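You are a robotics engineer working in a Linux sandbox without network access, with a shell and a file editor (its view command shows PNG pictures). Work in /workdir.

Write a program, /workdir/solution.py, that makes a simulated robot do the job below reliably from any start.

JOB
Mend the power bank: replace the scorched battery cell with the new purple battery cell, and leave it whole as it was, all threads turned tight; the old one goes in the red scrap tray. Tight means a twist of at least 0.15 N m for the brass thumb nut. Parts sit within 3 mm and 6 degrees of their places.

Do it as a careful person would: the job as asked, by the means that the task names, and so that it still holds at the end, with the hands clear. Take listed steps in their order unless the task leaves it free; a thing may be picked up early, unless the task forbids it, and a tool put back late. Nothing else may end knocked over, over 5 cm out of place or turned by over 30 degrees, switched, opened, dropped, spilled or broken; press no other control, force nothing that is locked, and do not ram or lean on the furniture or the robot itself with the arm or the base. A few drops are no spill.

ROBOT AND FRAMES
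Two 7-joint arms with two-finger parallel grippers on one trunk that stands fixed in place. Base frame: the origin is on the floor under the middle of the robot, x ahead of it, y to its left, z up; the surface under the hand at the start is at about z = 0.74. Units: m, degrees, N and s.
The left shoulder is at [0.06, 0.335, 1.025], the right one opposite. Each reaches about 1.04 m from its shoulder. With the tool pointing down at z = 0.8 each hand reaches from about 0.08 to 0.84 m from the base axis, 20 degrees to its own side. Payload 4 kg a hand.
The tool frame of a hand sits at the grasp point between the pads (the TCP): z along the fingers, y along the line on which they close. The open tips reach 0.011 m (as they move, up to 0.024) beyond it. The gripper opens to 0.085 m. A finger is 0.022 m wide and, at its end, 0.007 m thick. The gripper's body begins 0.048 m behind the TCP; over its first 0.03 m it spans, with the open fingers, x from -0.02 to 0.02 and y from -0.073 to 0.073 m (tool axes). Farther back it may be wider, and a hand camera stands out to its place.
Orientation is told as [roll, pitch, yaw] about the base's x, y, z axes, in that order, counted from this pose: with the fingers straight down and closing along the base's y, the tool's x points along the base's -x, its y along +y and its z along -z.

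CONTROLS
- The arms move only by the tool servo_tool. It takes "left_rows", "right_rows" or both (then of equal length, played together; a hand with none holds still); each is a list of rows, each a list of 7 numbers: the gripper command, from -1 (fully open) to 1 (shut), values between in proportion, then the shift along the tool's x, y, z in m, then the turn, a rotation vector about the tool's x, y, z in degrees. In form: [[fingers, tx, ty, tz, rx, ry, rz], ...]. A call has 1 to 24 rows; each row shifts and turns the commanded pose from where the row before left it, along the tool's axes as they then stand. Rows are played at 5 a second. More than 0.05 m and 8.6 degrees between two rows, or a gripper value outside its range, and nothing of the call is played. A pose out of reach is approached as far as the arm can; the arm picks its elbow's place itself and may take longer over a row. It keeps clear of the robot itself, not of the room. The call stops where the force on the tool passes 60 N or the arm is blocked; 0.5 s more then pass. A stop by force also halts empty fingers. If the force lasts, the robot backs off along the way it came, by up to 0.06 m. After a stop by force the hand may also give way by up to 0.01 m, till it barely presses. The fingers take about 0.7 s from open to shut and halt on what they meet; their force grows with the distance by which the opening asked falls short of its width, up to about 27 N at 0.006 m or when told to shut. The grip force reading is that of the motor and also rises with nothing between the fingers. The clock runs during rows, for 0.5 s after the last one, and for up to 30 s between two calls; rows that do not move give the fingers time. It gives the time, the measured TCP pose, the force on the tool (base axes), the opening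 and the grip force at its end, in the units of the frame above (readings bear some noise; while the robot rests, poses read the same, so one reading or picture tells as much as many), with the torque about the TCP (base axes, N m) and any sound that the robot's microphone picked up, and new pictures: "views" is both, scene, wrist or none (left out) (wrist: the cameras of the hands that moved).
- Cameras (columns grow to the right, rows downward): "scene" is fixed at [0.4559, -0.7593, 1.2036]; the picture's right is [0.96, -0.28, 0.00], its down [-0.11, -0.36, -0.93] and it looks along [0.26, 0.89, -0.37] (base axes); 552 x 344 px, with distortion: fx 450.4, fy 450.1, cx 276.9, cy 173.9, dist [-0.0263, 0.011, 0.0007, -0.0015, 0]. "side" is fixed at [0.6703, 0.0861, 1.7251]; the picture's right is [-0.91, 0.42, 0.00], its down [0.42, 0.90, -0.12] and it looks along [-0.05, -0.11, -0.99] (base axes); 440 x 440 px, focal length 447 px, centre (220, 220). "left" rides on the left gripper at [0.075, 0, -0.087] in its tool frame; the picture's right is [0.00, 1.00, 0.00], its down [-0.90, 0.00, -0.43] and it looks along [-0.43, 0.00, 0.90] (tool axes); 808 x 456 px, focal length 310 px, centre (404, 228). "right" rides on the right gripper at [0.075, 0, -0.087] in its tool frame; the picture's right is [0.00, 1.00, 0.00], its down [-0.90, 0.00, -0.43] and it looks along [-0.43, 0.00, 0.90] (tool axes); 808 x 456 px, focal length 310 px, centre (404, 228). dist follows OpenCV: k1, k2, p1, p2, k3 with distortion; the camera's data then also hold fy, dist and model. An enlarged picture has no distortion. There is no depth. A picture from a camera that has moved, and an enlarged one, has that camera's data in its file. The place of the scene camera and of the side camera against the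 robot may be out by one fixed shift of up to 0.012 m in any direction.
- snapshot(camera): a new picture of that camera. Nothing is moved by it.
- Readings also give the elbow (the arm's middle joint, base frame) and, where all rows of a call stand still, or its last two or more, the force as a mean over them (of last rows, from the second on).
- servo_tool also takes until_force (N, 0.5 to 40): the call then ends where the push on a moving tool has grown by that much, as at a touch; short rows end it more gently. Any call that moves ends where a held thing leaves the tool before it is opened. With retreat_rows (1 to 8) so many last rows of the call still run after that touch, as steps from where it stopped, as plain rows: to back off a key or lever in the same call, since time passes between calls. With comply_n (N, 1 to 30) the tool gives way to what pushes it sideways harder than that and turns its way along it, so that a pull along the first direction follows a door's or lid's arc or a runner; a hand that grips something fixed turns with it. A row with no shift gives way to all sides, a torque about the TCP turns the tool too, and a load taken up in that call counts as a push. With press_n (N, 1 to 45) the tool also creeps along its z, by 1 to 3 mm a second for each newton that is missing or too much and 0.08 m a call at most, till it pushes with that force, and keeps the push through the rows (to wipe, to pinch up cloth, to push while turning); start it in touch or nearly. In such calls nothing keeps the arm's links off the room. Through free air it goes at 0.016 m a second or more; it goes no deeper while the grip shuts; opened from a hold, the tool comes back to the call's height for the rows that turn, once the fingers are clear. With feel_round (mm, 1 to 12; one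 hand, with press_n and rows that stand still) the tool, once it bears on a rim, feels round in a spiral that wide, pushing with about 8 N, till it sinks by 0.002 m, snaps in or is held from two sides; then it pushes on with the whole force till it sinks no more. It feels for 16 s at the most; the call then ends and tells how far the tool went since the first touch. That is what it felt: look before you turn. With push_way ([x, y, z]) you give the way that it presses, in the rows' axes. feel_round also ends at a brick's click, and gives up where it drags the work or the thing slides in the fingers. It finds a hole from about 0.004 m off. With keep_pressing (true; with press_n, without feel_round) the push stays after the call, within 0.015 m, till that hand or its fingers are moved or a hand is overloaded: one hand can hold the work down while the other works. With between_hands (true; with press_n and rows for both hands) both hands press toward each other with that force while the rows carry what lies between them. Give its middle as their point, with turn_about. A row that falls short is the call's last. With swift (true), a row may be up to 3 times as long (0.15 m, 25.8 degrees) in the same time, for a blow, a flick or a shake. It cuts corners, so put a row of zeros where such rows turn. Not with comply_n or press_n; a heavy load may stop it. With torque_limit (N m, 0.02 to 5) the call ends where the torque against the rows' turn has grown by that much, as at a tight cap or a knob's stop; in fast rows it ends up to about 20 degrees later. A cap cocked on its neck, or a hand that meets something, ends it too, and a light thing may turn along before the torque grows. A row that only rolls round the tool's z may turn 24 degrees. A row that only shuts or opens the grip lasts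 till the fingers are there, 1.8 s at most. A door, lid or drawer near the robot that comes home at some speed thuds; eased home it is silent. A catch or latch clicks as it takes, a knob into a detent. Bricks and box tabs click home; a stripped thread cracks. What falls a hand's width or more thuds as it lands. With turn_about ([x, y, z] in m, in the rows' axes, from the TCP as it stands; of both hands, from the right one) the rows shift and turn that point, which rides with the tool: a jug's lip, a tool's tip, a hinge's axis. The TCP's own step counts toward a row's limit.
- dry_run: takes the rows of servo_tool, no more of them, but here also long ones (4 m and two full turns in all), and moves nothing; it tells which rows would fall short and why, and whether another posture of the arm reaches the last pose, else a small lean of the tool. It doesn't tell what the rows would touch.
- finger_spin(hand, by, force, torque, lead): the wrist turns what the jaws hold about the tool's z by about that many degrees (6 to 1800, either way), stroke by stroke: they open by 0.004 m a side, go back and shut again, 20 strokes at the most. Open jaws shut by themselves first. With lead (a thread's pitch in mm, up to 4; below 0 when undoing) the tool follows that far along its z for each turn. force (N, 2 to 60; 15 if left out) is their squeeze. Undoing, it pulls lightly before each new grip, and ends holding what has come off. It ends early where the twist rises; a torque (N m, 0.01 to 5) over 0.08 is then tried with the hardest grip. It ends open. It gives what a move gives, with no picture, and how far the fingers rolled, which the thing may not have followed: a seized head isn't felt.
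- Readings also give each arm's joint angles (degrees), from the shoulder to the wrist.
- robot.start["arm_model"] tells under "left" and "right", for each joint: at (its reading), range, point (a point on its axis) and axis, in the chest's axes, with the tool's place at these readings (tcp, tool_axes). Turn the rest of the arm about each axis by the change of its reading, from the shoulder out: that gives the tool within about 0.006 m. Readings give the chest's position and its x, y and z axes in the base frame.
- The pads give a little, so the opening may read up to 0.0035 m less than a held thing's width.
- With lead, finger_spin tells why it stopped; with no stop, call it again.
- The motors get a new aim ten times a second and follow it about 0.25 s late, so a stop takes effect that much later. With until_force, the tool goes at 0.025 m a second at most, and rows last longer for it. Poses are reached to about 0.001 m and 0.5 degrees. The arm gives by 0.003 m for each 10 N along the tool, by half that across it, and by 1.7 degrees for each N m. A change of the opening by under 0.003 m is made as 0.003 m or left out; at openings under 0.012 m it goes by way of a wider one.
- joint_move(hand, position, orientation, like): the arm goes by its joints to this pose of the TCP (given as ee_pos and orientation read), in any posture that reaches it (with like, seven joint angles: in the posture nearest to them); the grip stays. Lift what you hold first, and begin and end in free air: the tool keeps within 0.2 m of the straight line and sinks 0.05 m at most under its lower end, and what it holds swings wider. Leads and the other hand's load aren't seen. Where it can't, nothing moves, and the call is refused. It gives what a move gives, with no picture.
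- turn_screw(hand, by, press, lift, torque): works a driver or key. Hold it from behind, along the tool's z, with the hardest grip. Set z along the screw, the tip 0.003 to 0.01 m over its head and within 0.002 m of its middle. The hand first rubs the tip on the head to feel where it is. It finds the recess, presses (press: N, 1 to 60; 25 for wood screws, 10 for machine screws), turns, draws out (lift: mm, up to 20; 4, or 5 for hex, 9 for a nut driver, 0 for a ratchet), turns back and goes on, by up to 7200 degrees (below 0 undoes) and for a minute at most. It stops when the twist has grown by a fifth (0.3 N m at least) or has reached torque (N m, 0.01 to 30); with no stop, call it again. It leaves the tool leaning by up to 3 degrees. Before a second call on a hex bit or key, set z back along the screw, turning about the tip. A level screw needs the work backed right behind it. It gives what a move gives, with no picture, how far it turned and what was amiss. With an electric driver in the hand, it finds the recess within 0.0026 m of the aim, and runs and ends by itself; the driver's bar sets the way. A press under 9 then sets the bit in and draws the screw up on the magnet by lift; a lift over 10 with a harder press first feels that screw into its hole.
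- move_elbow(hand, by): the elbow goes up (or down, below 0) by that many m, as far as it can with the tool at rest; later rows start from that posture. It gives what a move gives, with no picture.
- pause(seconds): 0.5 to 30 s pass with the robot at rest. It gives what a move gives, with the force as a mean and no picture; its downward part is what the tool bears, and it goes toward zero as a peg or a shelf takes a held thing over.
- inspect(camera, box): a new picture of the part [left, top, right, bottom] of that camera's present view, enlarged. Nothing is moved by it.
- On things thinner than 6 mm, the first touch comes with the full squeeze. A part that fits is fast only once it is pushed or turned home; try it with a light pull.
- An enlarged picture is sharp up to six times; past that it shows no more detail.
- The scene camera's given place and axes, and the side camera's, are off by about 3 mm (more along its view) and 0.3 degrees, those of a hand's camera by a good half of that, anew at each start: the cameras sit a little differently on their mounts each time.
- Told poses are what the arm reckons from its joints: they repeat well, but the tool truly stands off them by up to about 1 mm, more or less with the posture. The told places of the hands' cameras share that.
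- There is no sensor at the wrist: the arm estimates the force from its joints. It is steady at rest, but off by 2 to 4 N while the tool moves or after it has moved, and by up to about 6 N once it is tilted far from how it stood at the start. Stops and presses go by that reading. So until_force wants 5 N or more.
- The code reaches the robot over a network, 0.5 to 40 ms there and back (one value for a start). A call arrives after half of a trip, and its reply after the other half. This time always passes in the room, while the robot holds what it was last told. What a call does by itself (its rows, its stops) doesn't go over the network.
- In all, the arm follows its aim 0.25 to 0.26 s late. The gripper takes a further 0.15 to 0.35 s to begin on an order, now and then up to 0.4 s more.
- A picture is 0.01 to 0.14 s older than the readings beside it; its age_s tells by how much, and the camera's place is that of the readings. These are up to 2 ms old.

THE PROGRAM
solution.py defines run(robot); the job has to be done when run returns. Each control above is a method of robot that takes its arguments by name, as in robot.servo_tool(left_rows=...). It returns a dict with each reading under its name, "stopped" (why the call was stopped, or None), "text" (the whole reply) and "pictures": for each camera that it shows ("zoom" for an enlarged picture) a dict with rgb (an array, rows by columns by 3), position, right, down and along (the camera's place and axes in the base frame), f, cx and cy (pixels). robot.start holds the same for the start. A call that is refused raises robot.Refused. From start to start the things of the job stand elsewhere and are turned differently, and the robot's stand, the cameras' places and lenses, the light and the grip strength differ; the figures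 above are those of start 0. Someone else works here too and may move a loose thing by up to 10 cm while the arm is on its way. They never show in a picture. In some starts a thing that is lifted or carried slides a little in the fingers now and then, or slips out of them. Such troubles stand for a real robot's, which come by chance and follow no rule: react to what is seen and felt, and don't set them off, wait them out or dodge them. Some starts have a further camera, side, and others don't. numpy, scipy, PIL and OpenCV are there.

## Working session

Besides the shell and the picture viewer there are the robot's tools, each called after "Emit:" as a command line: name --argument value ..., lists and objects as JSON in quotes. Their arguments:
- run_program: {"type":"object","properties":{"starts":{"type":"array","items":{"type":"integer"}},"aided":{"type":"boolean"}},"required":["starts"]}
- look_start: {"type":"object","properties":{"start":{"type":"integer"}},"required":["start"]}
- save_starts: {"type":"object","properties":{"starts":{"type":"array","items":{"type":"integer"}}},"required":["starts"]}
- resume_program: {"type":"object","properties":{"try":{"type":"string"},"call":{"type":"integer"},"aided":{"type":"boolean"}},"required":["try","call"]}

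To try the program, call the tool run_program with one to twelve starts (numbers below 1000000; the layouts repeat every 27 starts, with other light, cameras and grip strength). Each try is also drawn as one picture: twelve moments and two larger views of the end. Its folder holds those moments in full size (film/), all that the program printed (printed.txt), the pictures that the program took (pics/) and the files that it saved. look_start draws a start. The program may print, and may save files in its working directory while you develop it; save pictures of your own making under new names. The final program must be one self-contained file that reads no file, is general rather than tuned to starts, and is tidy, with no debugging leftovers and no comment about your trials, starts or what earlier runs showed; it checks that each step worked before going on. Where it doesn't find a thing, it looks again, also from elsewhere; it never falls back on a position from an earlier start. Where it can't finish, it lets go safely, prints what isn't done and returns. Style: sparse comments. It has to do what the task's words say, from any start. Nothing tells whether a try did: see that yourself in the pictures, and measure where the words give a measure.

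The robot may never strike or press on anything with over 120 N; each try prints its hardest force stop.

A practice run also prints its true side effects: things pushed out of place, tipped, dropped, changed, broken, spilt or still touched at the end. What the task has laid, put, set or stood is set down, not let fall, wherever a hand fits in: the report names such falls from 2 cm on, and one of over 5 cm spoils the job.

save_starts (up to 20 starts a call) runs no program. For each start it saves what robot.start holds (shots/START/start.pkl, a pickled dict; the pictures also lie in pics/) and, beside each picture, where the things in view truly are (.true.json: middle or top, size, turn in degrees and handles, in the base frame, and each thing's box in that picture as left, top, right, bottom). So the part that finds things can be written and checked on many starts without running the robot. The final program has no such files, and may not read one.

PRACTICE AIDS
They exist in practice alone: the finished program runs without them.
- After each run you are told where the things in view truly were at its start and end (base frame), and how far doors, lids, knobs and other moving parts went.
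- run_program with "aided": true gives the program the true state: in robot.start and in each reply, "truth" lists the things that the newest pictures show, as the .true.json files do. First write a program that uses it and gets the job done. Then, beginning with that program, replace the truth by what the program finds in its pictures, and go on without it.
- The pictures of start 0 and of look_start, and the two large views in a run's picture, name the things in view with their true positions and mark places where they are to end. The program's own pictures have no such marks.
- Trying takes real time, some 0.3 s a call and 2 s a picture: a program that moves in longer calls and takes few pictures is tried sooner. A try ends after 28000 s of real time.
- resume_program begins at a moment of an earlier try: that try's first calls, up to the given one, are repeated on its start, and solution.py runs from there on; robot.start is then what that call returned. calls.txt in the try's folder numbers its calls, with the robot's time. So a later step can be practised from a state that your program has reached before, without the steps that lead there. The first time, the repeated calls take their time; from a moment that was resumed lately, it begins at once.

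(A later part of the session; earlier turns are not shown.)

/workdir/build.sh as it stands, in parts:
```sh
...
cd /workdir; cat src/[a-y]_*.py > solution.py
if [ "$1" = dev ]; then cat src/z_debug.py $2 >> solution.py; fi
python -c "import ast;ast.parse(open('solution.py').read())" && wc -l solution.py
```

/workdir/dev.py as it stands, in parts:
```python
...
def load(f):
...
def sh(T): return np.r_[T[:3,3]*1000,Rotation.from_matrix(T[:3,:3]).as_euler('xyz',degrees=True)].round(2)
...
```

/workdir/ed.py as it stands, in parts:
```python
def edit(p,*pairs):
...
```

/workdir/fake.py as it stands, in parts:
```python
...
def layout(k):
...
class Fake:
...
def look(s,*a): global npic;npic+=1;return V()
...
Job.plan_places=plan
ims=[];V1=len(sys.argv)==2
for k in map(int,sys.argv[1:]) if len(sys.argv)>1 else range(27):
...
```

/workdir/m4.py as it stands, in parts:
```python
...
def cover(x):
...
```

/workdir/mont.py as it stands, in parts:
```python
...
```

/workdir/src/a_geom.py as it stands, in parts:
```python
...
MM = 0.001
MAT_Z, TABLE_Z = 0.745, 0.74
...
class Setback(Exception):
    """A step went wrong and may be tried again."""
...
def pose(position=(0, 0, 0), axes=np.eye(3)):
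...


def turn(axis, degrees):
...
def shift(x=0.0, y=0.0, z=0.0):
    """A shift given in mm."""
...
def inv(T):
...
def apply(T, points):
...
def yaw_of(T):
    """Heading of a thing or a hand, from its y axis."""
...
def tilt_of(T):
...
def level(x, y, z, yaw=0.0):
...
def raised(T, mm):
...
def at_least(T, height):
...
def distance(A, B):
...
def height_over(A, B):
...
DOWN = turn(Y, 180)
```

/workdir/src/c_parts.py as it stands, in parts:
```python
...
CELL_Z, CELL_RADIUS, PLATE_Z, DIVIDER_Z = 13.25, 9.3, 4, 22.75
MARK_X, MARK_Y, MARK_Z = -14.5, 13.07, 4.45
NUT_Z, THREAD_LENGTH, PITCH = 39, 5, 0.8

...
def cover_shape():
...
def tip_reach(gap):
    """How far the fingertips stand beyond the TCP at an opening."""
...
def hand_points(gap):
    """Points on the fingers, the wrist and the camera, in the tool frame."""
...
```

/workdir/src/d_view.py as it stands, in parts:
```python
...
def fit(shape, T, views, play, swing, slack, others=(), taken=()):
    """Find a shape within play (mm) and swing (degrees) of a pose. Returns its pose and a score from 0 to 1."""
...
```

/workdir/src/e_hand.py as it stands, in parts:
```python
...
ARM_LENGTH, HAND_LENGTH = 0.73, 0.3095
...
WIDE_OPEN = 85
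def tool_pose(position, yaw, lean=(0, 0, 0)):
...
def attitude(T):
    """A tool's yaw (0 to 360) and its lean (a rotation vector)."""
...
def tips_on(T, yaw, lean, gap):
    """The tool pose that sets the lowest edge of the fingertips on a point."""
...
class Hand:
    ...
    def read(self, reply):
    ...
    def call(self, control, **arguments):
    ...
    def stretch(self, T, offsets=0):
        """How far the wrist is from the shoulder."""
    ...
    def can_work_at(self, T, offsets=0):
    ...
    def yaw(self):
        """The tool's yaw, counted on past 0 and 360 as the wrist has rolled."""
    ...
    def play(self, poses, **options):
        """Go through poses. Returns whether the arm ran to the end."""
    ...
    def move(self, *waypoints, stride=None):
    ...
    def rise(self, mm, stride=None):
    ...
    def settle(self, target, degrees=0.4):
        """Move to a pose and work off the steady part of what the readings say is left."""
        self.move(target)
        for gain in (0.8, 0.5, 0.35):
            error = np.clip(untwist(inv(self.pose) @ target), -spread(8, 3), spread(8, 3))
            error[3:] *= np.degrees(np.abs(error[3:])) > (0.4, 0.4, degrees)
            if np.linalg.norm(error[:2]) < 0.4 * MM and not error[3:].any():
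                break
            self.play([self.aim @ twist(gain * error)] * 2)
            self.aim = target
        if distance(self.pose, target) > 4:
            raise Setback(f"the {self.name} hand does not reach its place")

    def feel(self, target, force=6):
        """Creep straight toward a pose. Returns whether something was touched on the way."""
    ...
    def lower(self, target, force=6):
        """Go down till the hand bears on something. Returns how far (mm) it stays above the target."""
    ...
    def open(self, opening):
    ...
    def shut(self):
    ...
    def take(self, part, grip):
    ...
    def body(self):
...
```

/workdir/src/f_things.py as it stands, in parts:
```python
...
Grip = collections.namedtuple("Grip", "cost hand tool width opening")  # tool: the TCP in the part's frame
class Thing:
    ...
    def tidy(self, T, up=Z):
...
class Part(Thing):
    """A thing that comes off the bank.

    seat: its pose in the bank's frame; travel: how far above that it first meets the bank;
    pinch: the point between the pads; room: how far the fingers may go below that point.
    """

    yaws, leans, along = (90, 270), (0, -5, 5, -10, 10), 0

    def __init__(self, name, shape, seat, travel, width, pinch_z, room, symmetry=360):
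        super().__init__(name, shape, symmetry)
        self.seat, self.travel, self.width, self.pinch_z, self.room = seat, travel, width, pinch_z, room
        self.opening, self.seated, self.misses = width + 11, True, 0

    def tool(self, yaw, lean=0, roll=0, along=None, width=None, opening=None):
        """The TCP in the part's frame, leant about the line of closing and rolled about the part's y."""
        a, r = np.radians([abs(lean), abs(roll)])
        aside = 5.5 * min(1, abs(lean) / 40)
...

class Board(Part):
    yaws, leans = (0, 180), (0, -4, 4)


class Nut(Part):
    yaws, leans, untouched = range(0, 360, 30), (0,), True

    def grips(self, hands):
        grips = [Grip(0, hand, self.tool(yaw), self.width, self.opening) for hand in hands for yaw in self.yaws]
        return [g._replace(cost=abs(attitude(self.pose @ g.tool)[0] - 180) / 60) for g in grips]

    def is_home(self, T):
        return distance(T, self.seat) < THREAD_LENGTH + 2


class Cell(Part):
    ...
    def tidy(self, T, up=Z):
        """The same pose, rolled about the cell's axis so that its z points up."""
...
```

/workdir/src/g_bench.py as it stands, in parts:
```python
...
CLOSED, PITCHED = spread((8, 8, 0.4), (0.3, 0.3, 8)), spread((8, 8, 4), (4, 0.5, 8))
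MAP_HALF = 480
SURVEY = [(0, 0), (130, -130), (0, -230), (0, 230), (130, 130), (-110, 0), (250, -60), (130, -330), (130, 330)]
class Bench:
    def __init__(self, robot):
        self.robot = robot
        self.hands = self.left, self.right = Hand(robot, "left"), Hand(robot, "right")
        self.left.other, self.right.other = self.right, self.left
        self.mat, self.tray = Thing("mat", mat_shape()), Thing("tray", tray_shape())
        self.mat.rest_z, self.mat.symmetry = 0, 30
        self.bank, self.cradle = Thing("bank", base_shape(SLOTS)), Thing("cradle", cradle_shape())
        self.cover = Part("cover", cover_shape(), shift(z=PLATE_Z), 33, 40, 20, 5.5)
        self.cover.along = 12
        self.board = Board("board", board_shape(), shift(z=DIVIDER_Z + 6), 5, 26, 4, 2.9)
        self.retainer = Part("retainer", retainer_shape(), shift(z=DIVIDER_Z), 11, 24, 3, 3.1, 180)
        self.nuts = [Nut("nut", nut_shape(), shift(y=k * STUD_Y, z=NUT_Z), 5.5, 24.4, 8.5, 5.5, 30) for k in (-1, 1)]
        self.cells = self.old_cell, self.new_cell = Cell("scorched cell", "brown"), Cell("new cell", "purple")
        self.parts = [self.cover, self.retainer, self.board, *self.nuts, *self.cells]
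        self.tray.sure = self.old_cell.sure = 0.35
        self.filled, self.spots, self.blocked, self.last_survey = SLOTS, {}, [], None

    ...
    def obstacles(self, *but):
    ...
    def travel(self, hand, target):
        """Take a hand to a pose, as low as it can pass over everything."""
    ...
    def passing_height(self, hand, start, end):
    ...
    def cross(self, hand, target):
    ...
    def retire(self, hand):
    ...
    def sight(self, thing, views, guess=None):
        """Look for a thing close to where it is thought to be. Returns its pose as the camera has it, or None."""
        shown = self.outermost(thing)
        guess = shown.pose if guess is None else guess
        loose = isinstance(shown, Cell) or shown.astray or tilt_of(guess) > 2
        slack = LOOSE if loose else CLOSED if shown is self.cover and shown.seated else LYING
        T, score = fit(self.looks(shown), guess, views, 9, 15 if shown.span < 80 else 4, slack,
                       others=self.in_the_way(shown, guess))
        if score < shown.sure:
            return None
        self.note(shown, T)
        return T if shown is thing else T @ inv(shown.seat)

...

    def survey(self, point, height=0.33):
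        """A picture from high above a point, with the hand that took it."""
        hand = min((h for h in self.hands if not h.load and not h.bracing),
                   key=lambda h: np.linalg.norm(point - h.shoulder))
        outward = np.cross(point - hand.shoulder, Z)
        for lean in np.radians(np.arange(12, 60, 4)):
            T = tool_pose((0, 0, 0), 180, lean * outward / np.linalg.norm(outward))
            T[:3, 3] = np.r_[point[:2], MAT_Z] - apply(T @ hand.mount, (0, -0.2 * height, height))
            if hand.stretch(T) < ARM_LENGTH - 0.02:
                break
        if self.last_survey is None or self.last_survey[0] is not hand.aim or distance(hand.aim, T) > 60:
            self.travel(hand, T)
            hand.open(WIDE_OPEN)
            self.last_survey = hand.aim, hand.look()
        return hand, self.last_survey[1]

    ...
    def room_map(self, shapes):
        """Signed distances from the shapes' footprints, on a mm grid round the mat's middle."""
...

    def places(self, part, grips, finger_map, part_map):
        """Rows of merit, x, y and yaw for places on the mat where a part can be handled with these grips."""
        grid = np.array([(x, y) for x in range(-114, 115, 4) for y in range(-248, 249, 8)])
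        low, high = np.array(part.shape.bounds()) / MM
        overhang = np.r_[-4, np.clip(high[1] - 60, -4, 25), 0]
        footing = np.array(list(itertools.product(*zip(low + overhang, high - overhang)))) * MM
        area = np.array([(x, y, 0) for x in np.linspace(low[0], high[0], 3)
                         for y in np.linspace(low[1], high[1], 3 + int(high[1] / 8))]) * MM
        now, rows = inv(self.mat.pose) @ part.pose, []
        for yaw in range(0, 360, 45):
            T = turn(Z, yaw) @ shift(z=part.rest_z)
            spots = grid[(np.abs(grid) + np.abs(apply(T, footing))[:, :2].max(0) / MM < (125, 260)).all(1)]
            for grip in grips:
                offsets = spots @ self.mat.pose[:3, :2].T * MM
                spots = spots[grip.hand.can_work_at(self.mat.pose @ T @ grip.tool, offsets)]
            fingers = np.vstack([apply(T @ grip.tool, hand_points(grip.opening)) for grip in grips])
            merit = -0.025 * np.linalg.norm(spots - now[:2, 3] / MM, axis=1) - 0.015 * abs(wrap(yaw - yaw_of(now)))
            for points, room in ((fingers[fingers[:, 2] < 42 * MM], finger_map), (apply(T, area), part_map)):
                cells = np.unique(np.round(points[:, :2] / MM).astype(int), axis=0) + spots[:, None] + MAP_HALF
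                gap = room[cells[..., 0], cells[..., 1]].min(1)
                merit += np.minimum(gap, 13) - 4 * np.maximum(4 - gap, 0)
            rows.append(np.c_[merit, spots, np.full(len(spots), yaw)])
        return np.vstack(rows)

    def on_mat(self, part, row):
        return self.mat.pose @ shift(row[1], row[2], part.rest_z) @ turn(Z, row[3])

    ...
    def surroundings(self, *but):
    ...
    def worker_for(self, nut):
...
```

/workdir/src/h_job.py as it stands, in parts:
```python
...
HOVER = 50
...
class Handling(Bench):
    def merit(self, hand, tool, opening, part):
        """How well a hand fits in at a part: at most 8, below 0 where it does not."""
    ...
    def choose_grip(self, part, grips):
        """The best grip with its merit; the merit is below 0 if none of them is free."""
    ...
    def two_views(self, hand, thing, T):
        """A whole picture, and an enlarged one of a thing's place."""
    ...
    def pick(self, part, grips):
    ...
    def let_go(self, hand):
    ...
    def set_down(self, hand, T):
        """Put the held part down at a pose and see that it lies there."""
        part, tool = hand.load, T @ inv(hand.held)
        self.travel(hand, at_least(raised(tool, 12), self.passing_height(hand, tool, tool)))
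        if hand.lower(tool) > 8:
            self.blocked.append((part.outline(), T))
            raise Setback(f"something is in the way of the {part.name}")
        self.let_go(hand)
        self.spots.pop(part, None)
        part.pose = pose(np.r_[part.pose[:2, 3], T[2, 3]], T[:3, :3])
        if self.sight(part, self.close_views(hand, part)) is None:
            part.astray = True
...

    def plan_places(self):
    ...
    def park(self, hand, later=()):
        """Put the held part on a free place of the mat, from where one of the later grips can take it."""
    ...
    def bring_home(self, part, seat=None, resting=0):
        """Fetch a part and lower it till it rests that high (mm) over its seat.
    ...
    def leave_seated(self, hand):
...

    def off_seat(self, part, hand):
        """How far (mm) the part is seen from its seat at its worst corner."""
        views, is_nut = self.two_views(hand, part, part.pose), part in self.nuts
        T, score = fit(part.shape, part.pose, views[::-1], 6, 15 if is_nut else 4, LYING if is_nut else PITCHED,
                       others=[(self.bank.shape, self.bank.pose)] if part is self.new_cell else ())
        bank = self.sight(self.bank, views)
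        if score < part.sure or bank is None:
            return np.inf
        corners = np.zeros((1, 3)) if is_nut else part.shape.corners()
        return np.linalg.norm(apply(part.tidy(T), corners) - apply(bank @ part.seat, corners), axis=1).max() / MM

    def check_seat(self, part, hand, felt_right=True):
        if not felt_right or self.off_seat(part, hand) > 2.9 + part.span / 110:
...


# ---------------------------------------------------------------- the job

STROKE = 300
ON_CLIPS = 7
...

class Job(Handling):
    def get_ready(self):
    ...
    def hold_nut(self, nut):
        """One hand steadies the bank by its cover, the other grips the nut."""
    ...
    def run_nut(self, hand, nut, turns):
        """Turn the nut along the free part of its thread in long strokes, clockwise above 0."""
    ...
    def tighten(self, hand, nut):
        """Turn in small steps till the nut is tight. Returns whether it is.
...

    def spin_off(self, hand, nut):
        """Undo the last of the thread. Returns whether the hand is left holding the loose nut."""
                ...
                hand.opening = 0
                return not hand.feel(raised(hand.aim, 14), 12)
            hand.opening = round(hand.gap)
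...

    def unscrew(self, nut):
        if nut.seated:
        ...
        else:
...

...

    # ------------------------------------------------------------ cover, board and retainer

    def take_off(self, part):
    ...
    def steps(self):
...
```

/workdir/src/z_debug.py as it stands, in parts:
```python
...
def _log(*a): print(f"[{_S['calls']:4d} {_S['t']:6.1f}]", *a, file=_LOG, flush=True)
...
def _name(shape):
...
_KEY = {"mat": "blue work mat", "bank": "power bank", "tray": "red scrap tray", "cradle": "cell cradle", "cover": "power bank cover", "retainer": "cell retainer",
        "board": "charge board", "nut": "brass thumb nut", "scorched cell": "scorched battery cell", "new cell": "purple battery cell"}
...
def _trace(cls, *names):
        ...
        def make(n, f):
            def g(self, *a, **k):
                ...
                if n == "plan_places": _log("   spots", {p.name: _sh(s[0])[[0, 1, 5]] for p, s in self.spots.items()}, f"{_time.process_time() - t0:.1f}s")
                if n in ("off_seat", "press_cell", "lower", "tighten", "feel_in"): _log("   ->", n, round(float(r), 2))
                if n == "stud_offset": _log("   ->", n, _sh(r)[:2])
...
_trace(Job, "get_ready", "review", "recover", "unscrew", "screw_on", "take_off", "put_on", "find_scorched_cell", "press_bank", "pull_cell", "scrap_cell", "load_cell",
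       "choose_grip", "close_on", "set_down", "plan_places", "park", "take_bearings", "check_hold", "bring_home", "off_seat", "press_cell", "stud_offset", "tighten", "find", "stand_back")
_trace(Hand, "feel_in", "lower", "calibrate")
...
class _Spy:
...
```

View /tmp/m.png

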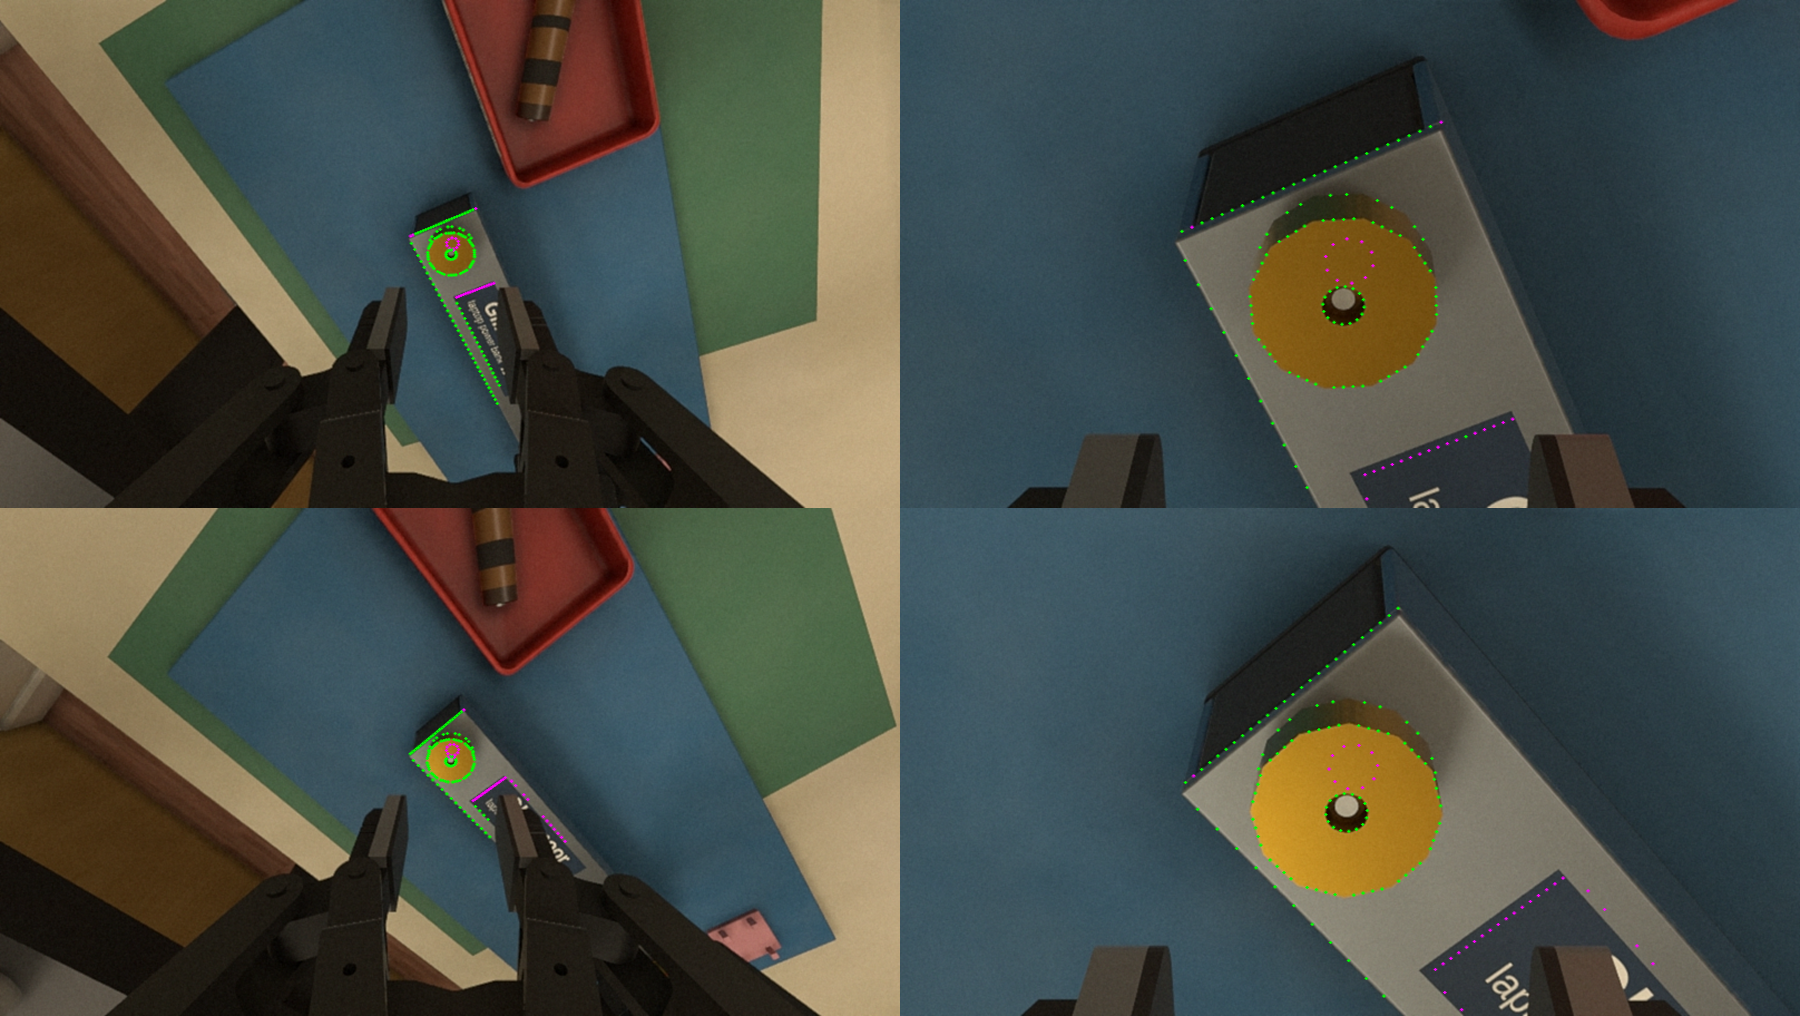

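```bash
cd /workdir && cat st.py | head -30; cat ed.py; grep -h "fit#.* bank .*play 9" runs/028_*/log.txt | sed -E 's/.*score ([0-9.]+).*/\1/' | sort -n | head -20 | tr '\n' ' '; echo; grep -h "fit#.* cover .*play 9" runs/028_*/log.txt | sed -E 's/.*score ([0-9.]+).*/\1/' | sort -n | head -20 | tr '\n' ' '; echo; python - <<'E'
import json,glob
f=sorted(glob.glob('/workdir/runs/025_start28/pics/*.true.json'))
print(len(f))
for g in f[20:21]:
    print(open(g).read()[:1500])
E
```

```text
"""st.py runs...: low scores of right fits, by thing and step"""
import sys,re,glob,collections,numpy as np
D=collections.defaultdict(list)
for f in [f for a in sys.argv[1:] for f in sorted(glob.glob(f'/workdir/runs/{a}*/log.txt'))]:
    ctx=''
    for l in open(f):
        m=re.search(r'>> (\w+)',l)
        if m and m[1] not in('lower','choose_grip','park','stud_offset'): ctx=m[1]
        m=re.search(r'fit#(\d+) (.*?) pic .* play (\d+) score (\S+) .*ERR \[(.*?)\] yaw (\S+)',l)
        if m and int(m[3])<20:
            e=np.array(m[5].split(),float)
            D[m[2],ctx].append((float(m[4]),f.split('/')[-2].replace('_start',':')+'#'+m[1],e))
for k,v in sorted(D.items()):
    g=[x for x in v if np.abs(x[2][:2]).max()<6];E=np.array([x[2] for x in g])
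    if g: print(f'{k[0]:14}{k[1]:19}n{len(v):3} bad {len(v)-len(g)} med {np.median([x[0] for x in g]):.2f} max|e| {np.abs(E).max(0)}',*[f'{x[0]} {x[1]}' for x in sorted(g,key=lambda x:x[0])[:3] if x[0]<.66])
def edit(p,*pairs):
    p='/workdir/'+p;s=open(p).read()
    for a,b in pairs:
        if isinstance(a,tuple): i=s.index(a[0]);j=s.index(a[1],i);s=s[:i]+b+s[j:]
        else:
            assert s.count(a)==1,(p,a,s.count(a));s=s.replace(a,b)
    open(p,'w').write(s)
0.55 0.60 0.63 0.64 0.64 0.65 0.66 0.67 0.68 0.68 0.68 0.68 0.68 0.68 0.69 0.70 0.70 0.70 0.70 0.70 
0.50 0.53 0.55 0.55 0.56 0.59 0.59 0.63 0.63 0.67 0.67 0.67 0.67 0.70 0.71 0.74 0.74 0.75 0.76 0.76 
0
```

```bash
cd /workdir && grep -E 'snapshot|inspect' runs/029_start138/calls.txt | sed -n '22,42p' | tr '\n' ';'; ls runs/029_start138/pics | grep png | sort -n | sed -n '27,46p' | tr '\n' ' '
```

```text
172 446.5 s inspect;175 451.0 s snapshot;176 451.0 s inspect;186 466.1 s snapshot;187 466.1 s inspect;190 471.3 s snapshot;194 486.4 s snapshot;203 500.1 s snapshot;204 500.2 s inspect;215 521.4 s snapshot;220 529.5 s inspect;224 537.1 s snapshot;225 537.2 s inspect;228 542.4 s inspect;237 555.5 s snapshot;241 563.6 s snapshot;242 566.8 s inspect;245 572.5 s snapshot;246 572.6 s inspect;249 579.6 s inspect;258 594.1 s snapshot;209_left.png 210_zoom.png 220_left.png 221_zoom.png 225_left.png 229_right.png 239_left.png 240_zoom.png 252_left.png 257_zoom.png 261_right.png 262_zoom.png 265_zoom.png 275_left.png 279_right.png 280_zoom.png 283_right.png 284_zoom.png 287_zoom.png 297_right.png 
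```

```bash
cd /workdir && P=runs/029_start138/pics; python mont.py /tmp/m.png 4 450 $P/265_zoom.png $P/275_left.png $P/280_zoom.png $P/287_zoom.png; sed -n '228,236p;249,256p' runs/029_start138/calls.txt | tr '\n' ';'; ls shots/0/pics; python -c "
import json;d=json.load(open('/workdir/shots/0/pics/000_side.true.json'));print(d['things'][:3])"
```

```text
228 542.4 s inspect;229 543.7 s servo_tool;230 544.6 s servo_tool;231 545.5 s servo_tool;232 547.0 s servo_tool;233 548.3 s servo_tool;234 551.0 s servo_tool;235 553.9 s servo_tool;236 555.4 s servo_tool;249 579.6 s inspect;250 581.1 s servo_tool;251 582.0 s servo_tool;252 582.9 s servo_tool;253 583.9 s servo_tool;254 586.2 s servo_tool;255 587.3 s servo_tool;256 588.7 s servo_tool;000_left.json
000_left.png
000_left.true.json
000_right.json
000_right.png
000_right.true.json
000_scene.json
000_scene.png
000_scene.true.json
000_side.json
000_side.png
000_side.true.json
[{'name': 'power bank cover', 'centre': [0.655, -0.04, 0.766], 'size': [0.268, 0.04, 0.035], 'yaw': -90.0, 'tilt': 0, 'foot_top_z': [0.749, 0.784], 'box': [169, 152, 238, 272]}, {'name': 'purple battery cell', 'centre': [0.851, -0.23, 0.749], 'size': [0.064, 0.018, 0.018], 'yaw': -125.0, 'tilt': 80, 'foot_top_z': [0.739, 0.76], 'box': [81, 159, 95, 189]}, {'name': 'brass thumb nut', 'centre': [0.655, 0.081, 0.79], 'size': [0.025, 0.024, 0.013], 'yaw': -90.0, 'tilt': 0, 'foot_top_z': [0.784, 0.797], 'box': [221, 257, 233, 269]}]
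```

View /tmp/m.png

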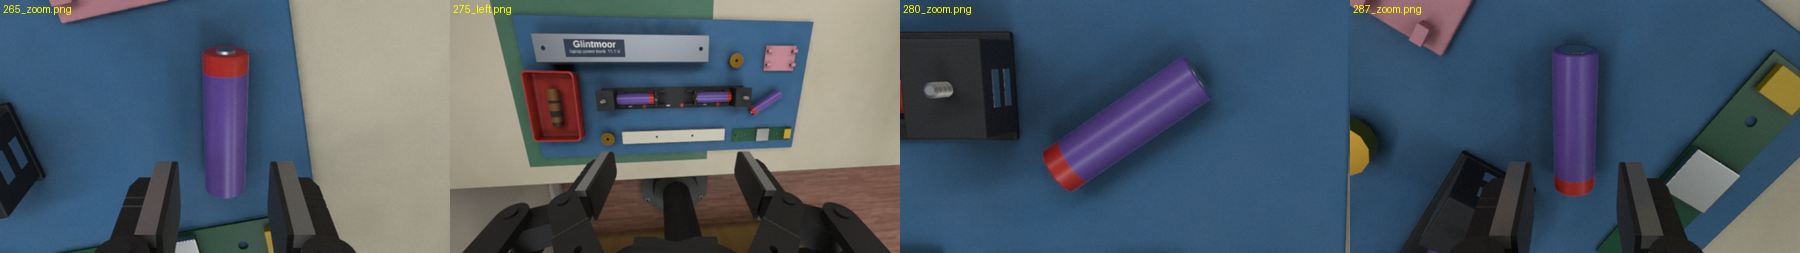

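```bash
cd /workdir
python - <<'E'
s=open('src/h_job.py').read()
i=s.index('\n\n# ---------------------------------------------------------------- the job')
open('src/h_handling.py','w').write(s[:i]);open('src/j_job.py','w').write(s[i:])
import os;os.remove('src/h_job.py')
from ed import edit
edit('src/e_hand.py',('''        self.move(target)
        for gain in (0.8, 0.5, 0.35):''','''        self.move(target)
        if distance(self.pose, target) > 3:
            self.play([target] * 5)
        for gain in (0.8, 0.5, 0.35):'''))
edit('src/g_bench.py',('''        if score < shown.sure:
            return None''','''        unmoved = shown.span > 150 and not shown.astray and distance(T, guess) < 4
        if score < shown.sure - 0.11 * unmoved:
            return None'''))
edit('src/h_handling.py',(('    def off_seat','    def check_seat'),'''    def off_seat(self, part, hand):
        """How far (mm) the part is seen from its seat at its worst corner."""
        views = self.two_views(hand, part, part.pose)
        T, score = fit(part.shape, part.pose, views[::-1], 6, 4, PITCHED,
                       others=[(self.bank.shape, self.bank.pose)] if part is self.new_cell else ())
        bank = self.sight(self.bank, views)
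        if score < part.sure or bank is None:
            return np.inf
        corners = part.shape.corners()
        return np.linalg.norm(apply(part.tidy(T), corners) - apply(bank @ part.seat, corners), axis=1).max() / MM

'''))
edit('src/j_job.py',(('    def unscrew','    # ------------------------------------------------------------ cover, board'),'''    def thread_left(self, nut):
        """How high (mm) a nut stands over the cover, felt with the shut fingertips."""
        hand = self.worker_for(nut)
        top = self.bank.pose @ shift(y=nut.seat[1, 3] / MM, z=NUT_Z + NUT_HEIGHT)
        tool = tips_on(top, np.clip(hand.yaw(), 120, 240), 0, 0)
        if not hand.other.bracing:
            self.travel(hand, raised(tool, 20))
        hand.move(raised(tool, 20))
        hand.shut()
        height = hand.lower(tool)
        hand.rise(20)
        hand.open(nut.opening)
        return height

    def unscrew(self, nut):
        if not nut.seated:
            return self.take_off(nut)
        if not self.spots:
            self.plan_places()
        left = 0 if nut.untouched else self.thread_left(nut) + 0.6
        grip = self.hold_nut(nut)
        hand, nut.untouched = grip.hand, False
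        if left < THREAD_LENGTH - 1 or not self.lift_off(hand):
            self.run_nut(hand, nut, min(0, 0.8 - (THREAD_LENGTH - left) / PITCH))
            if not self.spin_off(hand, nut):
                raise Setback("the nut does not come off")
        hand.take(nut, grip)
        self.let_go(hand.other)
        self.park(hand)

    def screw_on(self, nut):
        def seat(height):
            nut.seat = shift(y=nut.seat[1, 3] / MM, z=NUT_Z + height) @ turn(Z, yaw_of(inv(self.bank.pose) @ nut.pose))
            return self.bank.pose @ nut.seat

        if nut.seated and nut.binds:
            self.unscrew(nut)
        if nut.seated:
            left = self.thread_left(nut) - 0.6
            nut.pose = seat(left + 0.6)
        else:
            self.leave_seated(self.bring_home(nut, lambda: seat(THREAD_LENGTH))[0])
            left = THREAD_LENGTH
        hand = self.hold_nut(nut).hand
        self.run_nut(hand, nut, max(0, left / PITCH - 0.55))
        tight = self.tighten(hand, nut)
        hand.open(nut.opening)
        hand.rise(20)
        nut.pose = seat(0)
        nut.binds = abs(self.thread_left(nut)) > 1.8 or not tight
        self.let_go(hand.other)
        if nut.binds:
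            raise Setback("the nut does not draw down tight")

'''),('''    def spin_off(self, hand, nut):''','''    def lift_off(self, hand):
        """Whether the nut in the fingers follows a light pull."""
        start = hand.aim
        if hand.feel(raised(start, 14), 12):
            hand.move(start)
        return hand.aim is not start and height_over(hand.aim, start) > 7

    def spin_off(self, hand, nut):'''),('''                return not hand.feel(raised(hand.aim, 14), 12)''','''                return self.lift_off(hand)'''),
('''        return hand.aim is not start and height_over(hand.aim, start) > 7''','''        return height_over(hand.pose, start) > 7'''))
edit('src/c_parts.py',('NUT_Z, THREAD_LENGTH, PITCH = 39, 5, 0.8','NUT_Z, NUT_HEIGHT, THREAD_LENGTH, PITCH = 39, 13, 5, 0.8'))
edit('src/f_things.py',('yaws, leans, untouched = range(0, 360, 30), (0,), True','yaws, leans, untouched, binds = range(0, 360, 30), (0,), True, False'))
E
grep -n "is_home" -A3 src/*.py | head -30
```

```text
src/f_things.py:55:    def is_home(self, T):
src/f_things.py-56-        """Whether a pose in the bank's frame is the seat."""
src/f_things.py-57-        return distance(T, self.seat) < 3 and abs(yaw_of(inv(self.seat) @ T)) < 4 and tilt_of(T) < 2.5
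src/f_things.py-58-
--
src/f_things.py:71:    def is_home(self, T):
src/f_things.py-72-        return distance(T, self.seat) < THREAD_LENGTH + 2
src/f_things.py-73-
src/f_things.py-74-
--
src/g_bench.py:195:            thing.seated = thing.is_home(inv(self.bank.pose) @ thing.pose)
src/g_bench.py-196-            self.place_bank(self.bank.pose)
src/g_bench.py-197-        return True
src/g_bench.py-198-
```

```bash
cd /workdir && python - <<'E'
from ed import edit
edit('src/j_job.py',(('    def lift_off','    def screw_on'),'''    def spin_off(self, hand, nut):
        """Undo the last of the thread. Returns whether the hand is left holding the loose nut."""
        for _ in range(2):
            hand.call("finger_spin", hand=hand.name, by=-720, force=30, lead=-PITCH)
            if abs(hand.gap - nut.width) < 4:
                hand.opening = 0
                return True
            hand.opening = round(hand.gap)
        return False

    def nut_height(self, nut):
        """How high (mm) a nut stands over the cover, felt with the shut fingertips."""
        hand = self.worker_for(nut)
        tool = tips_on(self.bank.pose @ shift(y=nut.seat[1, 3] / MM, z=NUT_Z + NUT_HEIGHT), hand.yaw(), 0, 0)
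        if not hand.other.bracing:
            self.travel(hand, raised(tool, 20))
        hand.move(raised(tool, 20))
        hand.shut()
        height = hand.lower(tool)
        hand.rise(20)
        hand.open(nut.opening)
        return height

    def unscrew(self, nut):
        if not nut.seated:
            return self.take_off(nut)
        if not self.spots:
            self.plan_places()
        thread = THREAD_LENGTH - (0 if nut.untouched else self.nut_height(nut))
        grip = self.hold_nut(nut)
        hand, nut.untouched, nut.binds = grip.hand, False, False
        self.run_nut(hand, nut, min(0, (0.8 if thread > 1 else -0.9) - thread / PITCH))
        if thread > 1 and not self.spin_off(hand, nut) or hand.feel(raised(hand.aim, 14), 12):
            raise Setback("the nut does not come off")
        hand.take(nut, grip)
        self.let_go(hand.other)
        self.park(hand)

'''),(('        if nut.seated:\n            left = self.thread_left','        self.let_go(hand.other)\n        if nut.binds'),'''        if nut.seated:
            height, margin = self.nut_height(nut), 1.3
            nut.pose = seat(height)
        else:
            height, margin = THREAD_LENGTH, 0.55
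            self.leave_seated(self.bring_home(nut, lambda: seat(height))[0])
        hand = self.hold_nut(nut).hand
        self.run_nut(hand, nut, max(0, height / PITCH - margin))
        tight = self.tighten(hand, nut)
        hand.open(nut.opening)
        nut.pose = seat(0)
        nut.binds = abs(self.nut_height(nut)) > 1.8 or not tight
'''),('''        self.let_go(hand.other)
        if nut.binds:''','''        self.let_go(hand)
        self.let_go(hand.other)
        if nut.binds:'''))
edit('src/z_debug.py',('"off_seat", "press_cell", "lower", "tighten", "feel_in"): _log','"off_seat", "press_cell", "lower", "tighten", "feel_in", "nut_height"): _log'),('"tighten", "find", "stand_back")','"tighten", "nut_height", "find", "stand_back")'))
E
grep -c finger_spin runs/029_*/calls.txt runs/028_*/calls.txt | tr '\n' ' '
```

```text
runs/029_start126/calls.txt:16 runs/029_start135/calls.txt:2 runs/029_start136/calls.txt:2 runs/029_start137/calls.txt:2 runs/029_start138/calls.txt:2 runs/029_start139/calls.txt:2 runs/029_start140/calls.txt:2 runs/029_start141/calls.txt:2 runs/029_start142/calls.txt:1 runs/029_start143/calls.txt:2 runs/029_start144/calls.txt:6 runs/029_start148/calls.txt:2 runs/028_start108/calls.txt:2 runs/028_start118/calls.txt:2 runs/028_start119/calls.txt:2 runs/028_start120/calls.txt:2 runs/028_start122/calls.txt:2 runs/028_start124/calls.txt:2 runs/028_start125/calls.txt:2 runs/028_start126/calls.txt:2 runs/028_start128/calls.txt:2 runs/028_start132/calls.txt:2 runs/028_start133/calls.txt:2 runs/028_start134/calls.txt:10 
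```

```bash
cd /workdir && python - <<'E'
from ed import edit
edit('src/f_things.py',('''    def is_home(self, T):
        """Whether a pose in the bank's frame is the seat."""''','''    def holds(self):
        """Ways to pinch the part however it lies: a frame (z outward, y along the closing) and the width there."""
        half, low, high = self.core
        for along, quarter in itertools.product(self.alongs, range(4)):
            width, depth = np.roll((2 * half, high - low), quarter)
            inset = min(depth / 2, 2 + depth / 8)
            frame = shift(y=along, z=(low + high) / 2) @ turn(Y, 90 * quarter) @ shift(z=depth / 2 - inset)
            yield from ((frame @ turn(Z, yaw), width) for yaw in (90, 270))

    def is_home(self, T):
        """Whether a pose in the bank's frame is the seat."""'''),
('''    yaws, leans, along = (90, 270), (0, -5, 5, -10, 10), 0

    def __init__(self, name, shape, seat, travel, width, pinch_z, room, symmetry=360):''','''    yaws, leans, along = (90, 270), (0, -5, 5, -10, 10), 0

    def __init__(self, name, shape, seat, travel, width, pinch_z, room, symmetry=360):'''),
('''class Board(Part):
    yaws, leans = (0, 180), (0, -4, 4)
''','''class Cover(Part):
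    along, alongs, core = 12, (30, -30, 70, -70), (20, 0, 35)


class Retainer(Part):
    alongs, core = (18, -18, 55, -55), (12, 0, 6)


class Board(Part):
    yaws, leans, alongs, core = (0, 180), (0, -4, 4), (30, -30), (15, 0, 1.6)
'''),
('''    def is_home(self, T):
        return distance(T, self.seat) < THREAD_LENGTH + 2''','''    def holds(self):
        for yaw, tilt in itertools.product(self.yaws, range(0, 360, 9)):
            yield shift(z=self.pinch_z) @ turn(Z, yaw) @ turn(Y, tilt), self.width

    def is_home(self, T):
        return distance(T, self.seat) < THREAD_LENGTH + 2'''))
edit('src/g_bench.py',('''        self.cover = Part("cover", cover_shape(), shift(z=PLATE_Z), 33, 40, 20, 5.5)
        self.cover.along = 12
''','''        self.cover = Cover("cover", cover_shape(), shift(z=PLATE_Z), 33, 40, 20, 5.5)
'''),('self.retainer = Part(','self.retainer = Retainer('),
('''        hand = min((h for h in self.hands if not h.load and not h.bracing),
                   key=lambda h: np.linalg.norm(point - h.shoulder))
''','''        hand = self.nearest_hand(point)
'''),('''    def survey(self, point, height=0.33):''','''    def nearest_hand(self, point):
        free = (h for h in self.hands if not h.load and not h.bracing)
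        return min(free, key=lambda h: np.linalg.norm(point - h.shoulder))

    def survey(self, point, height=0.33):'''))
open('src/i_rescue.py','w').write('''

# ---------------------------------------------------------------- parts that have fallen

STEEPEST = 62  # degrees that a hand may lean close to the bench


def unit(v):
    return np.asarray(v, float) / max(np.linalg.norm(v), 1e-9)


def lean_of(tool):
    return 180 - tilt_of(tool)


def lowest(T, points):
    return apply(T, points)[:, 2].min()


def underside(tool, opening):
    """The height of a hand's lowest point, with a margin for its body."""
    points = hand_points(opening)
    return (apply(tool, points)[:, 2] - 6 * MM * (points[:, 2] < -30 * MM)).min()


class Rescue(Handling):
    def look_from(self, hand, point, side, size, reach=0.24):
        """An enlarged picture of a point, from above and one side as far as the arm allows."""
        inward = unit((hand.shoulder - point)[:2])
        for give, yaw in itertools.product(np.arange(0, 2, 0.2), (180, 135, 225, 90, 270)):
            sight = -unit(np.r_[side + give * inward, 1])
            axis = np.cross((tool_pose((0, 0, 0), yaw) @ hand.mount)[:3, :3] @ unit((0, -0.2, 1)), sight)
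            T = tool_pose((0, 0, 0), yaw, unit(axis) * np.arcsin(np.linalg.norm(axis)))
            T[:3, 3] = point - reach * sight - (T @ hand.mount)[:3, 3]
            if hand.stretch(T) < ARM_LENGTH - 0.02 and lean_of(T) < 25 + 40 * max(0, T[0, 2]):
                break
        self.travel(hand, T)
        hand.open(WIDE_OPEN)
        return hand.look(point, size)

    def best_lie(self, part, grip):
        """The most upright pose (over a floor at 0) in which a part can be let go from a grip."""
        lean, skin = attitude(grip.tool)[1], part.shape.skin()
        for share in np.linspace(0, 1, 31):
            T = pose(axes=Rotation.from_rotvec(-share * lean).as_matrix())
            floor = underside(T @ grip.tool, grip.opening)
            if lean_of(T @ grip.tool) < STEEPEST and floor > lowest(T, skin) - 6 * MM:
                break
        return pose(-min(floor, lowest(T, skin)) * Z) @ T

    def fallen_grips(self, part):
        grips, floor = [], min(MAT_Z, lowest(part.pose, part.shape.skin())) + 1.2 * MM
        is_nut = part in self.nuts
        for frame, width in part.holds():
            if tilt_of(part.pose @ frame) > STEEPEST + 15 or is_nut and abs((part.pose @ frame)[2, 1]) > 0.27:
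                continue
            for roll, lean, spare in itertools.product((0,) if is_nut else (0, -12, 12, -24, 24, -36, 36),
                                                       (0,) if is_nut else (0, -12, 12), (11, 7)):
                opening = round(width + spare)
                tool = part.pose @ frame @ turn(X, roll) @ DOWN @ turn(Y, lean) @ shift(z=5 - tip_reach(width))
                up = Z - tool[2, 1] * tool[:3, 1]
                lift = max(0, floor - min(underside(tool, opening), underside(tool, round(width))))
                tool = inv(part.pose) @ pose(up * lift / up[2]) @ tool
                x, _, z = (inv(tool) @ frame)[:3, 3] / MM
                if lean_of(part.pose @ tool) < STEEPEST and abs(x) < 8 and z < tip_reach(width) - 0.5:
                    grip = Grip(0.15 * abs(roll) + 0.05 * abs(lean) + 0.4 * (11 - spare) + 0.3 * lift / MM
                                + 0.02 * lean_of(part.pose @ tool) + 0.02 * abs(frame[1, 3] / MM),
                                None, tool, width, opening)
                    left = max(0, tilt_of(self.best_lie(part, grip)) - 25) if is_nut else 0
                    grips += [grip._replace(hand=hand, cost=grip.cost + 0.15 * left) for hand in self.hands]
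        return grips

    def shut_round(self, part, grip):
        """Grip a part whose pose is known only roughly."""
        hand, tool = grip.hand, part.pose @ grip.tool
        hand.move(tool @ shift(z=-25))
        if hand.feel(tool) and distance(hand.pose, tool) > 4:
            raise Setback(f"something is in the fingers' way at the {part.name}")
        hand.shut()
        if not 0.6 * grip.width - 1 < hand.gap < grip.width + 7:
            raise Setback(f"the fingers missed the {part.name}")
        return grip._replace(width=hand.gap)

    def turn_over(self, giver):
        """Pass a long part to the other hand, which takes it from the opposite side."""
        part, taker = giver.load, giver.other
        self.travel(giver, tool_pose((0.54, 0.02 * giver.side, 0.98), 180, np.radians(-90 * giver.side) * X))
        opposite = [(frame @ DOWN @ shift(z=5 - tip_reach(width)), width) for frame, width in part.holds()
                    if abs(frame[1, 3] - giver.grip.tool[1, 3]) > 32 * MM]
        tool, width = max(opposite, key=lambda hold: (part.pose @ hold[0])[0, 0] - abs(hold[0][1, 3])
                          + giver.side * (part.pose @ hold[0])[1, 2])
        grip = Grip(0, taker, tool, width, round(width + 11))
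        taker.open(grip.opening + 10)
        taker.move(part.pose @ tool @ shift(z=-80))
        grip = self.shut_round(part, grip)
        giver.open(giver.grip.opening + 10)
        taker.take(part, grip)
        giver.move(giver.aim @ shift(z=-80))
        self.retire(giver)
        return taker

    def lay(self, hand):
        """Let the held part go on a free place, as upright as the hand can hold it."""
        part = hand.load
        lie = self.best_lie(part, hand.grip)
        things, zones = self.surroundings()
        rows = self.places(part, [hand.grip], self.room_map(things), self.room_map(things + zones), lie)
        spots = [self.on_mat(part, row, lie) for row in rows[np.argsort(-rows[:, 0])[:300]]]
        tools = [T @ hand.grip.tool for T in spots]
        tool = next((T for T in tools if self.merit(hand, T, hand.grip.opening, part) > 0), None)
        if tool is None:
            raise Setback(f"there is no room for the {part.name}")
        self.travel(hand, at_least(raised(tool, 15), self.passing_height(hand, tool, tool)))
        hand.lower(tool)
        hand.open(hand.grip.opening)
        part.astray = True
        hand.move(pose(-0.035 * hand.aim[:3, 2] * (1, 1, 0)) @ raised(hand.aim, 2), stride=8)
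        hand.rise(HOVER)
''')
edit('src/j_job.py',('class Job(Handling):','class Job(Rescue):'))
edit('src/g_bench.py',('''    def places(self, part, grips, finger_map, part_map):''','''    def places(self, part, grips, finger_map, part_map, lie=None):'''),
('''            T = turn(Z, yaw) @ shift(z=part.rest_z)
            spots''','''            T = turn(Z, yaw) @ (shift(z=part.rest_z) if lie is None else lie)
            spots'''),
('''    def on_mat(self, part, row):
        return self.mat.pose @ shift(row[1], row[2], part.rest_z) @ turn(Z, row[3])''','''    def on_mat(self, part, row, lie=None):
        return self.mat.pose @ shift(row[1], row[2]) @ turn(Z, row[3]) @ (shift(z=part.rest_z) if lie is None else lie)'''),
('MAP_HALF = 480','MAP_HALF = 540'))
open('x_drop.py','w').write('''

# ================================================================ DROP HARNESS (data)
FALLS = []
def _pack(things): return [(_name(s), s.solids, P) for s, P in things]
def record(job, part, mode, slip):
    point = slip[:3, 3].copy(); point[2] = MAT_Z + 0.012
    job.last_survey = None
    hand, v0 = job.survey(point)
    views = [v0]
    ts = [t for t in v0.truth if t["name"] == _KEY[part.name]]
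    others = [n.pose[:3, 3] for n in job.nuts if n is not part] if part in job.nuts else []
    if others: ts = sorted(ts, key=lambda t: -np.linalg.norm((t["centre"] - others[0])[:2]))
    job.sight(job.bank, [v0])
    if ts:
        c = np.array(ts[0]["centre"])
        views.append(hand.look(c, part.span * 0.7 + 70))
        for side in ((-0.55, 0), (0, 0.55), (0.55, 0), (0, -0.55)):
            views.append(job.look_from(hand, c, np.array(side), part.span * 0.7 + 50))
        ts = sorted([t for v in views[::-1] for t in v.truth if t["name"] == _KEY[part.name] and np.linalg.norm(t["centre"] - c) < 0.02], key=lambda t: 0)
    _log("FALL", part.name, mode, ts[:1])
    FALLS.append(dict(name=part.name, mode=mode, slip=slip, truth=ts[0] if ts else None, bank=job.bank.pose, mat=job.mat.pose,
                      things=[(t.name, t.pose, t.seated) for t in job.obstacles(part)], views=[(v.index, v.camera, _pack(v.blockers)) for v in views]))
    _pickle.dump(FALLS, open("falls.pkl", "wb"))
    if ts: part.pose = level(*ts[0]["centre"][:2], ts[0]["foot_top_z"][0], ts[0]["yaw"] + 90)
    part.astray = not ts; job.spots.pop(part, None)
def drop(job, hand, rng, force):
    part = hand.load
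    B = job.bank.pose; now = inv(B) @ part.pose
    x = rng.choice((-1, 1)) * rng.uniform(8, 34) * (1.2 if part is job.cover else 1)
    y = np.clip(now[1, 3] / MM, -115, 115) * rng.uniform(0.6, 1.1) + rng.uniform(-15, 15) if part in job.nuts else rng.uniform(-40, 40)
    yaw = rng.uniform(-14, 14) + (0 if part in job.nuts else 180 * round(yaw_of(now) / 180))
    tool = B @ shift(x, y) @ turn(Z, yaw + (yaw_of(now) if part in job.nuts else 0)) @ inv(hand.held)
    if force:
        axis = (np.cos(a := rng.uniform(0, 6.28)) * X + np.sin(a) * Y) if part in job.nuts else Y
        tool = pose(tool[:3, 3], turn(axis, rng.choice((-1, 1)) * rng.uniform(15, 32))[:3, :3] @ tool[:3, :3])
    tool = at_least(tool, job.passing_height(hand, tool, tool) + rng.uniform(0, 0.012))
    if not hand.can_work_at(tool): tool = hand.aim
    job.travel(hand, tool)
    slip = part.pose
    hand.open(min(85, hand.grip.opening + 14)); part.astray = True
    hand.play([hand.aim] * 5); hand.rise(50)
    record(job, part, "forced" if force else "level", slip)
def long_drop(job, part, rng, mode):
    if mode < 2:
        hand = job.pick(part, part.grips(job.hands))
        hand.rise(part.travel + 2, stride=5)
        return drop(job, hand, rng, mode)
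    if part.seated: job.take_off(part)
    grip = job.choose_grip(part, job.fallen_grips(part))[1]
    hand = grip.hand; hand.open(grip.opening)
    job.travel(hand, part.pose @ grip.tool @ shift(z=-HOVER))
    hand.take(part, job.shut_round(part, grip))
    hand = job.turn_over(hand)
    hand.look(); hand.look(part.pose[:3, 3], 120)
    # from now on pretend that the underside is the top
    half, low, high = part.core
    flip = shift(z=low + high) @ turn(Y, 180)
    hand.take(part, hand.grip._replace(tool=inv(flip) @ hand.grip.tool))
    part.pose = hand.pose @ hand.held
    if mode == 3: return drop(job, hand, rng, 0)
    job.lay(hand)
    record(job, part, "over", part.pose)
def run(robot):
    job = Job(_Spy(robot))
    rng = np.random.default_rng(int(abs(sum(robot.start["left_ee_pos"]) + 7 * sum(robot.start["right_ee_pos"])) * 1e5))
    def safely(f):
        try: f()
        except (Setback, Failed) as e:
            _log("HARNESS", e); print("H:", e)
            for h in job.hands: h.load = None; job.let_go(h)
        except Exception: _log(_tb.format_exc()); print("CRASH", _tb.format_exc()[-300:])
    job.get_ready()
    park = job.park
    for k, nut in enumerate(job.nuts):
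        job.park = lambda hand: drop(job, hand, rng, k)
        safely(lambda: job.unscrew(nut))
    job.park = park; job.spots = {}
    safely(lambda: job.take_off(job.cover))
    for part in (job.board, job.retainer, job.cover):
        safely(lambda: long_drop(job, part, rng, rng.choice(4, p=(.3, .25, .25, .2) if part is not job.retainer else (.4, .4, .2, 0))))
_trace(Job, "turn_over", "lay", "shut_round")
''')
E
./build.sh dev x_drop.py; cat > /tmp/f2.py <<'E'
src=open('/workdir/fake.py').read()
exec(src[:src.index('ims=[];V1')])
import time
ims=[];V1=True
for k in (0,5,18):
    SL=0;P=layout(k);robot=Fake(k);robot.widths={};job=Job(robot);npic=0
    for name,step in job.steps()[:6]: step()
    for part in (job.board,job.retainer,job.cover):
        t=time.time();G=job.fallen_grips(part);print(part.name,len(G),time.time()-t)
        grip=job.choose_grip(part,G)[1];hand=grip.hand;hand.open(grip.opening);job.travel(hand,part.pose@grip.tool@shift(z=-50))
        hand.take(part,job.shut_round(part,grip));robot.widths[hand.other.name]=grip.width
        hand=job.turn_over(hand);print(sh(hand.aim),sh(hand.grip.tool),sh(grip.tool))
        half, low, high = part.core;flip = shift(z=low + high) @ turn(Y, 180)
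        hand.take(part, hand.grip._replace(tool=inv(flip) @ hand.grip.tool));part.pose=hand.pose@hand.held
        job.lay(hand);print(sh(part.pose));part.astray=False
        for side in ((-0.55, 0), (0, 0.55), (0.55, 0), (0, -0.55)):
            h=job.nearest_hand(part.pose[:3,3]);job.look_from(h,part.pose[:3,3],np.array(side),100);print('   ',side,((h.aim@h.mount)[:3,3]-part.pose[:3,3]),round(attitude(h.aim)[0]),round(lean_of(h.aim)))
E
python /tmp/f2.py 2>&1 | tail -60
```

```text
2014 solution.py
   plan 2.7s 5
   grip cover 7.3 left cost 0.0 yaw/lean 270 [-5.  0.  0.] 51 0.0s
   grip nut 7.4 right cost 0.0 yaw/lean 180 [ 0.  0. -0.] 35.4 0.0s
   grip cover 7.4 right cost 0.0 yaw/lean 90 [ 5. -0.  0.] 51 0.0s
   grip nut 7.3 left cost 0.0 yaw/lean 180 [ 0.  0. -0.] 35.4 0.0s
   grip cover 6.8 right cost 0.0 yaw/lean 270 [-0.  0.  0.] 51 0.0s
   grip board 7.0 right cost 0.0 yaw/lean 180 [ 0.  0. -0.] 37 0.0s
   grip retainer 7.0 right cost 0.0 yaw/lean 270 [-0.  0.  0.] 35 0.0s
board 0 0.019256591796875
   no grip board
Traceback (most recent call last):
  File "/tmp/f2.py", line 10, in <module>
    grip=job.choose_grip(part,G)[1];hand=grip.hand;hand.open(grip.opening);job.travel(hand,part.pose@grip.tool@shift(z=-50))
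                                         ^^^^^^^^^
AttributeError: 'NoneType' object has no attribute 'hand'
```

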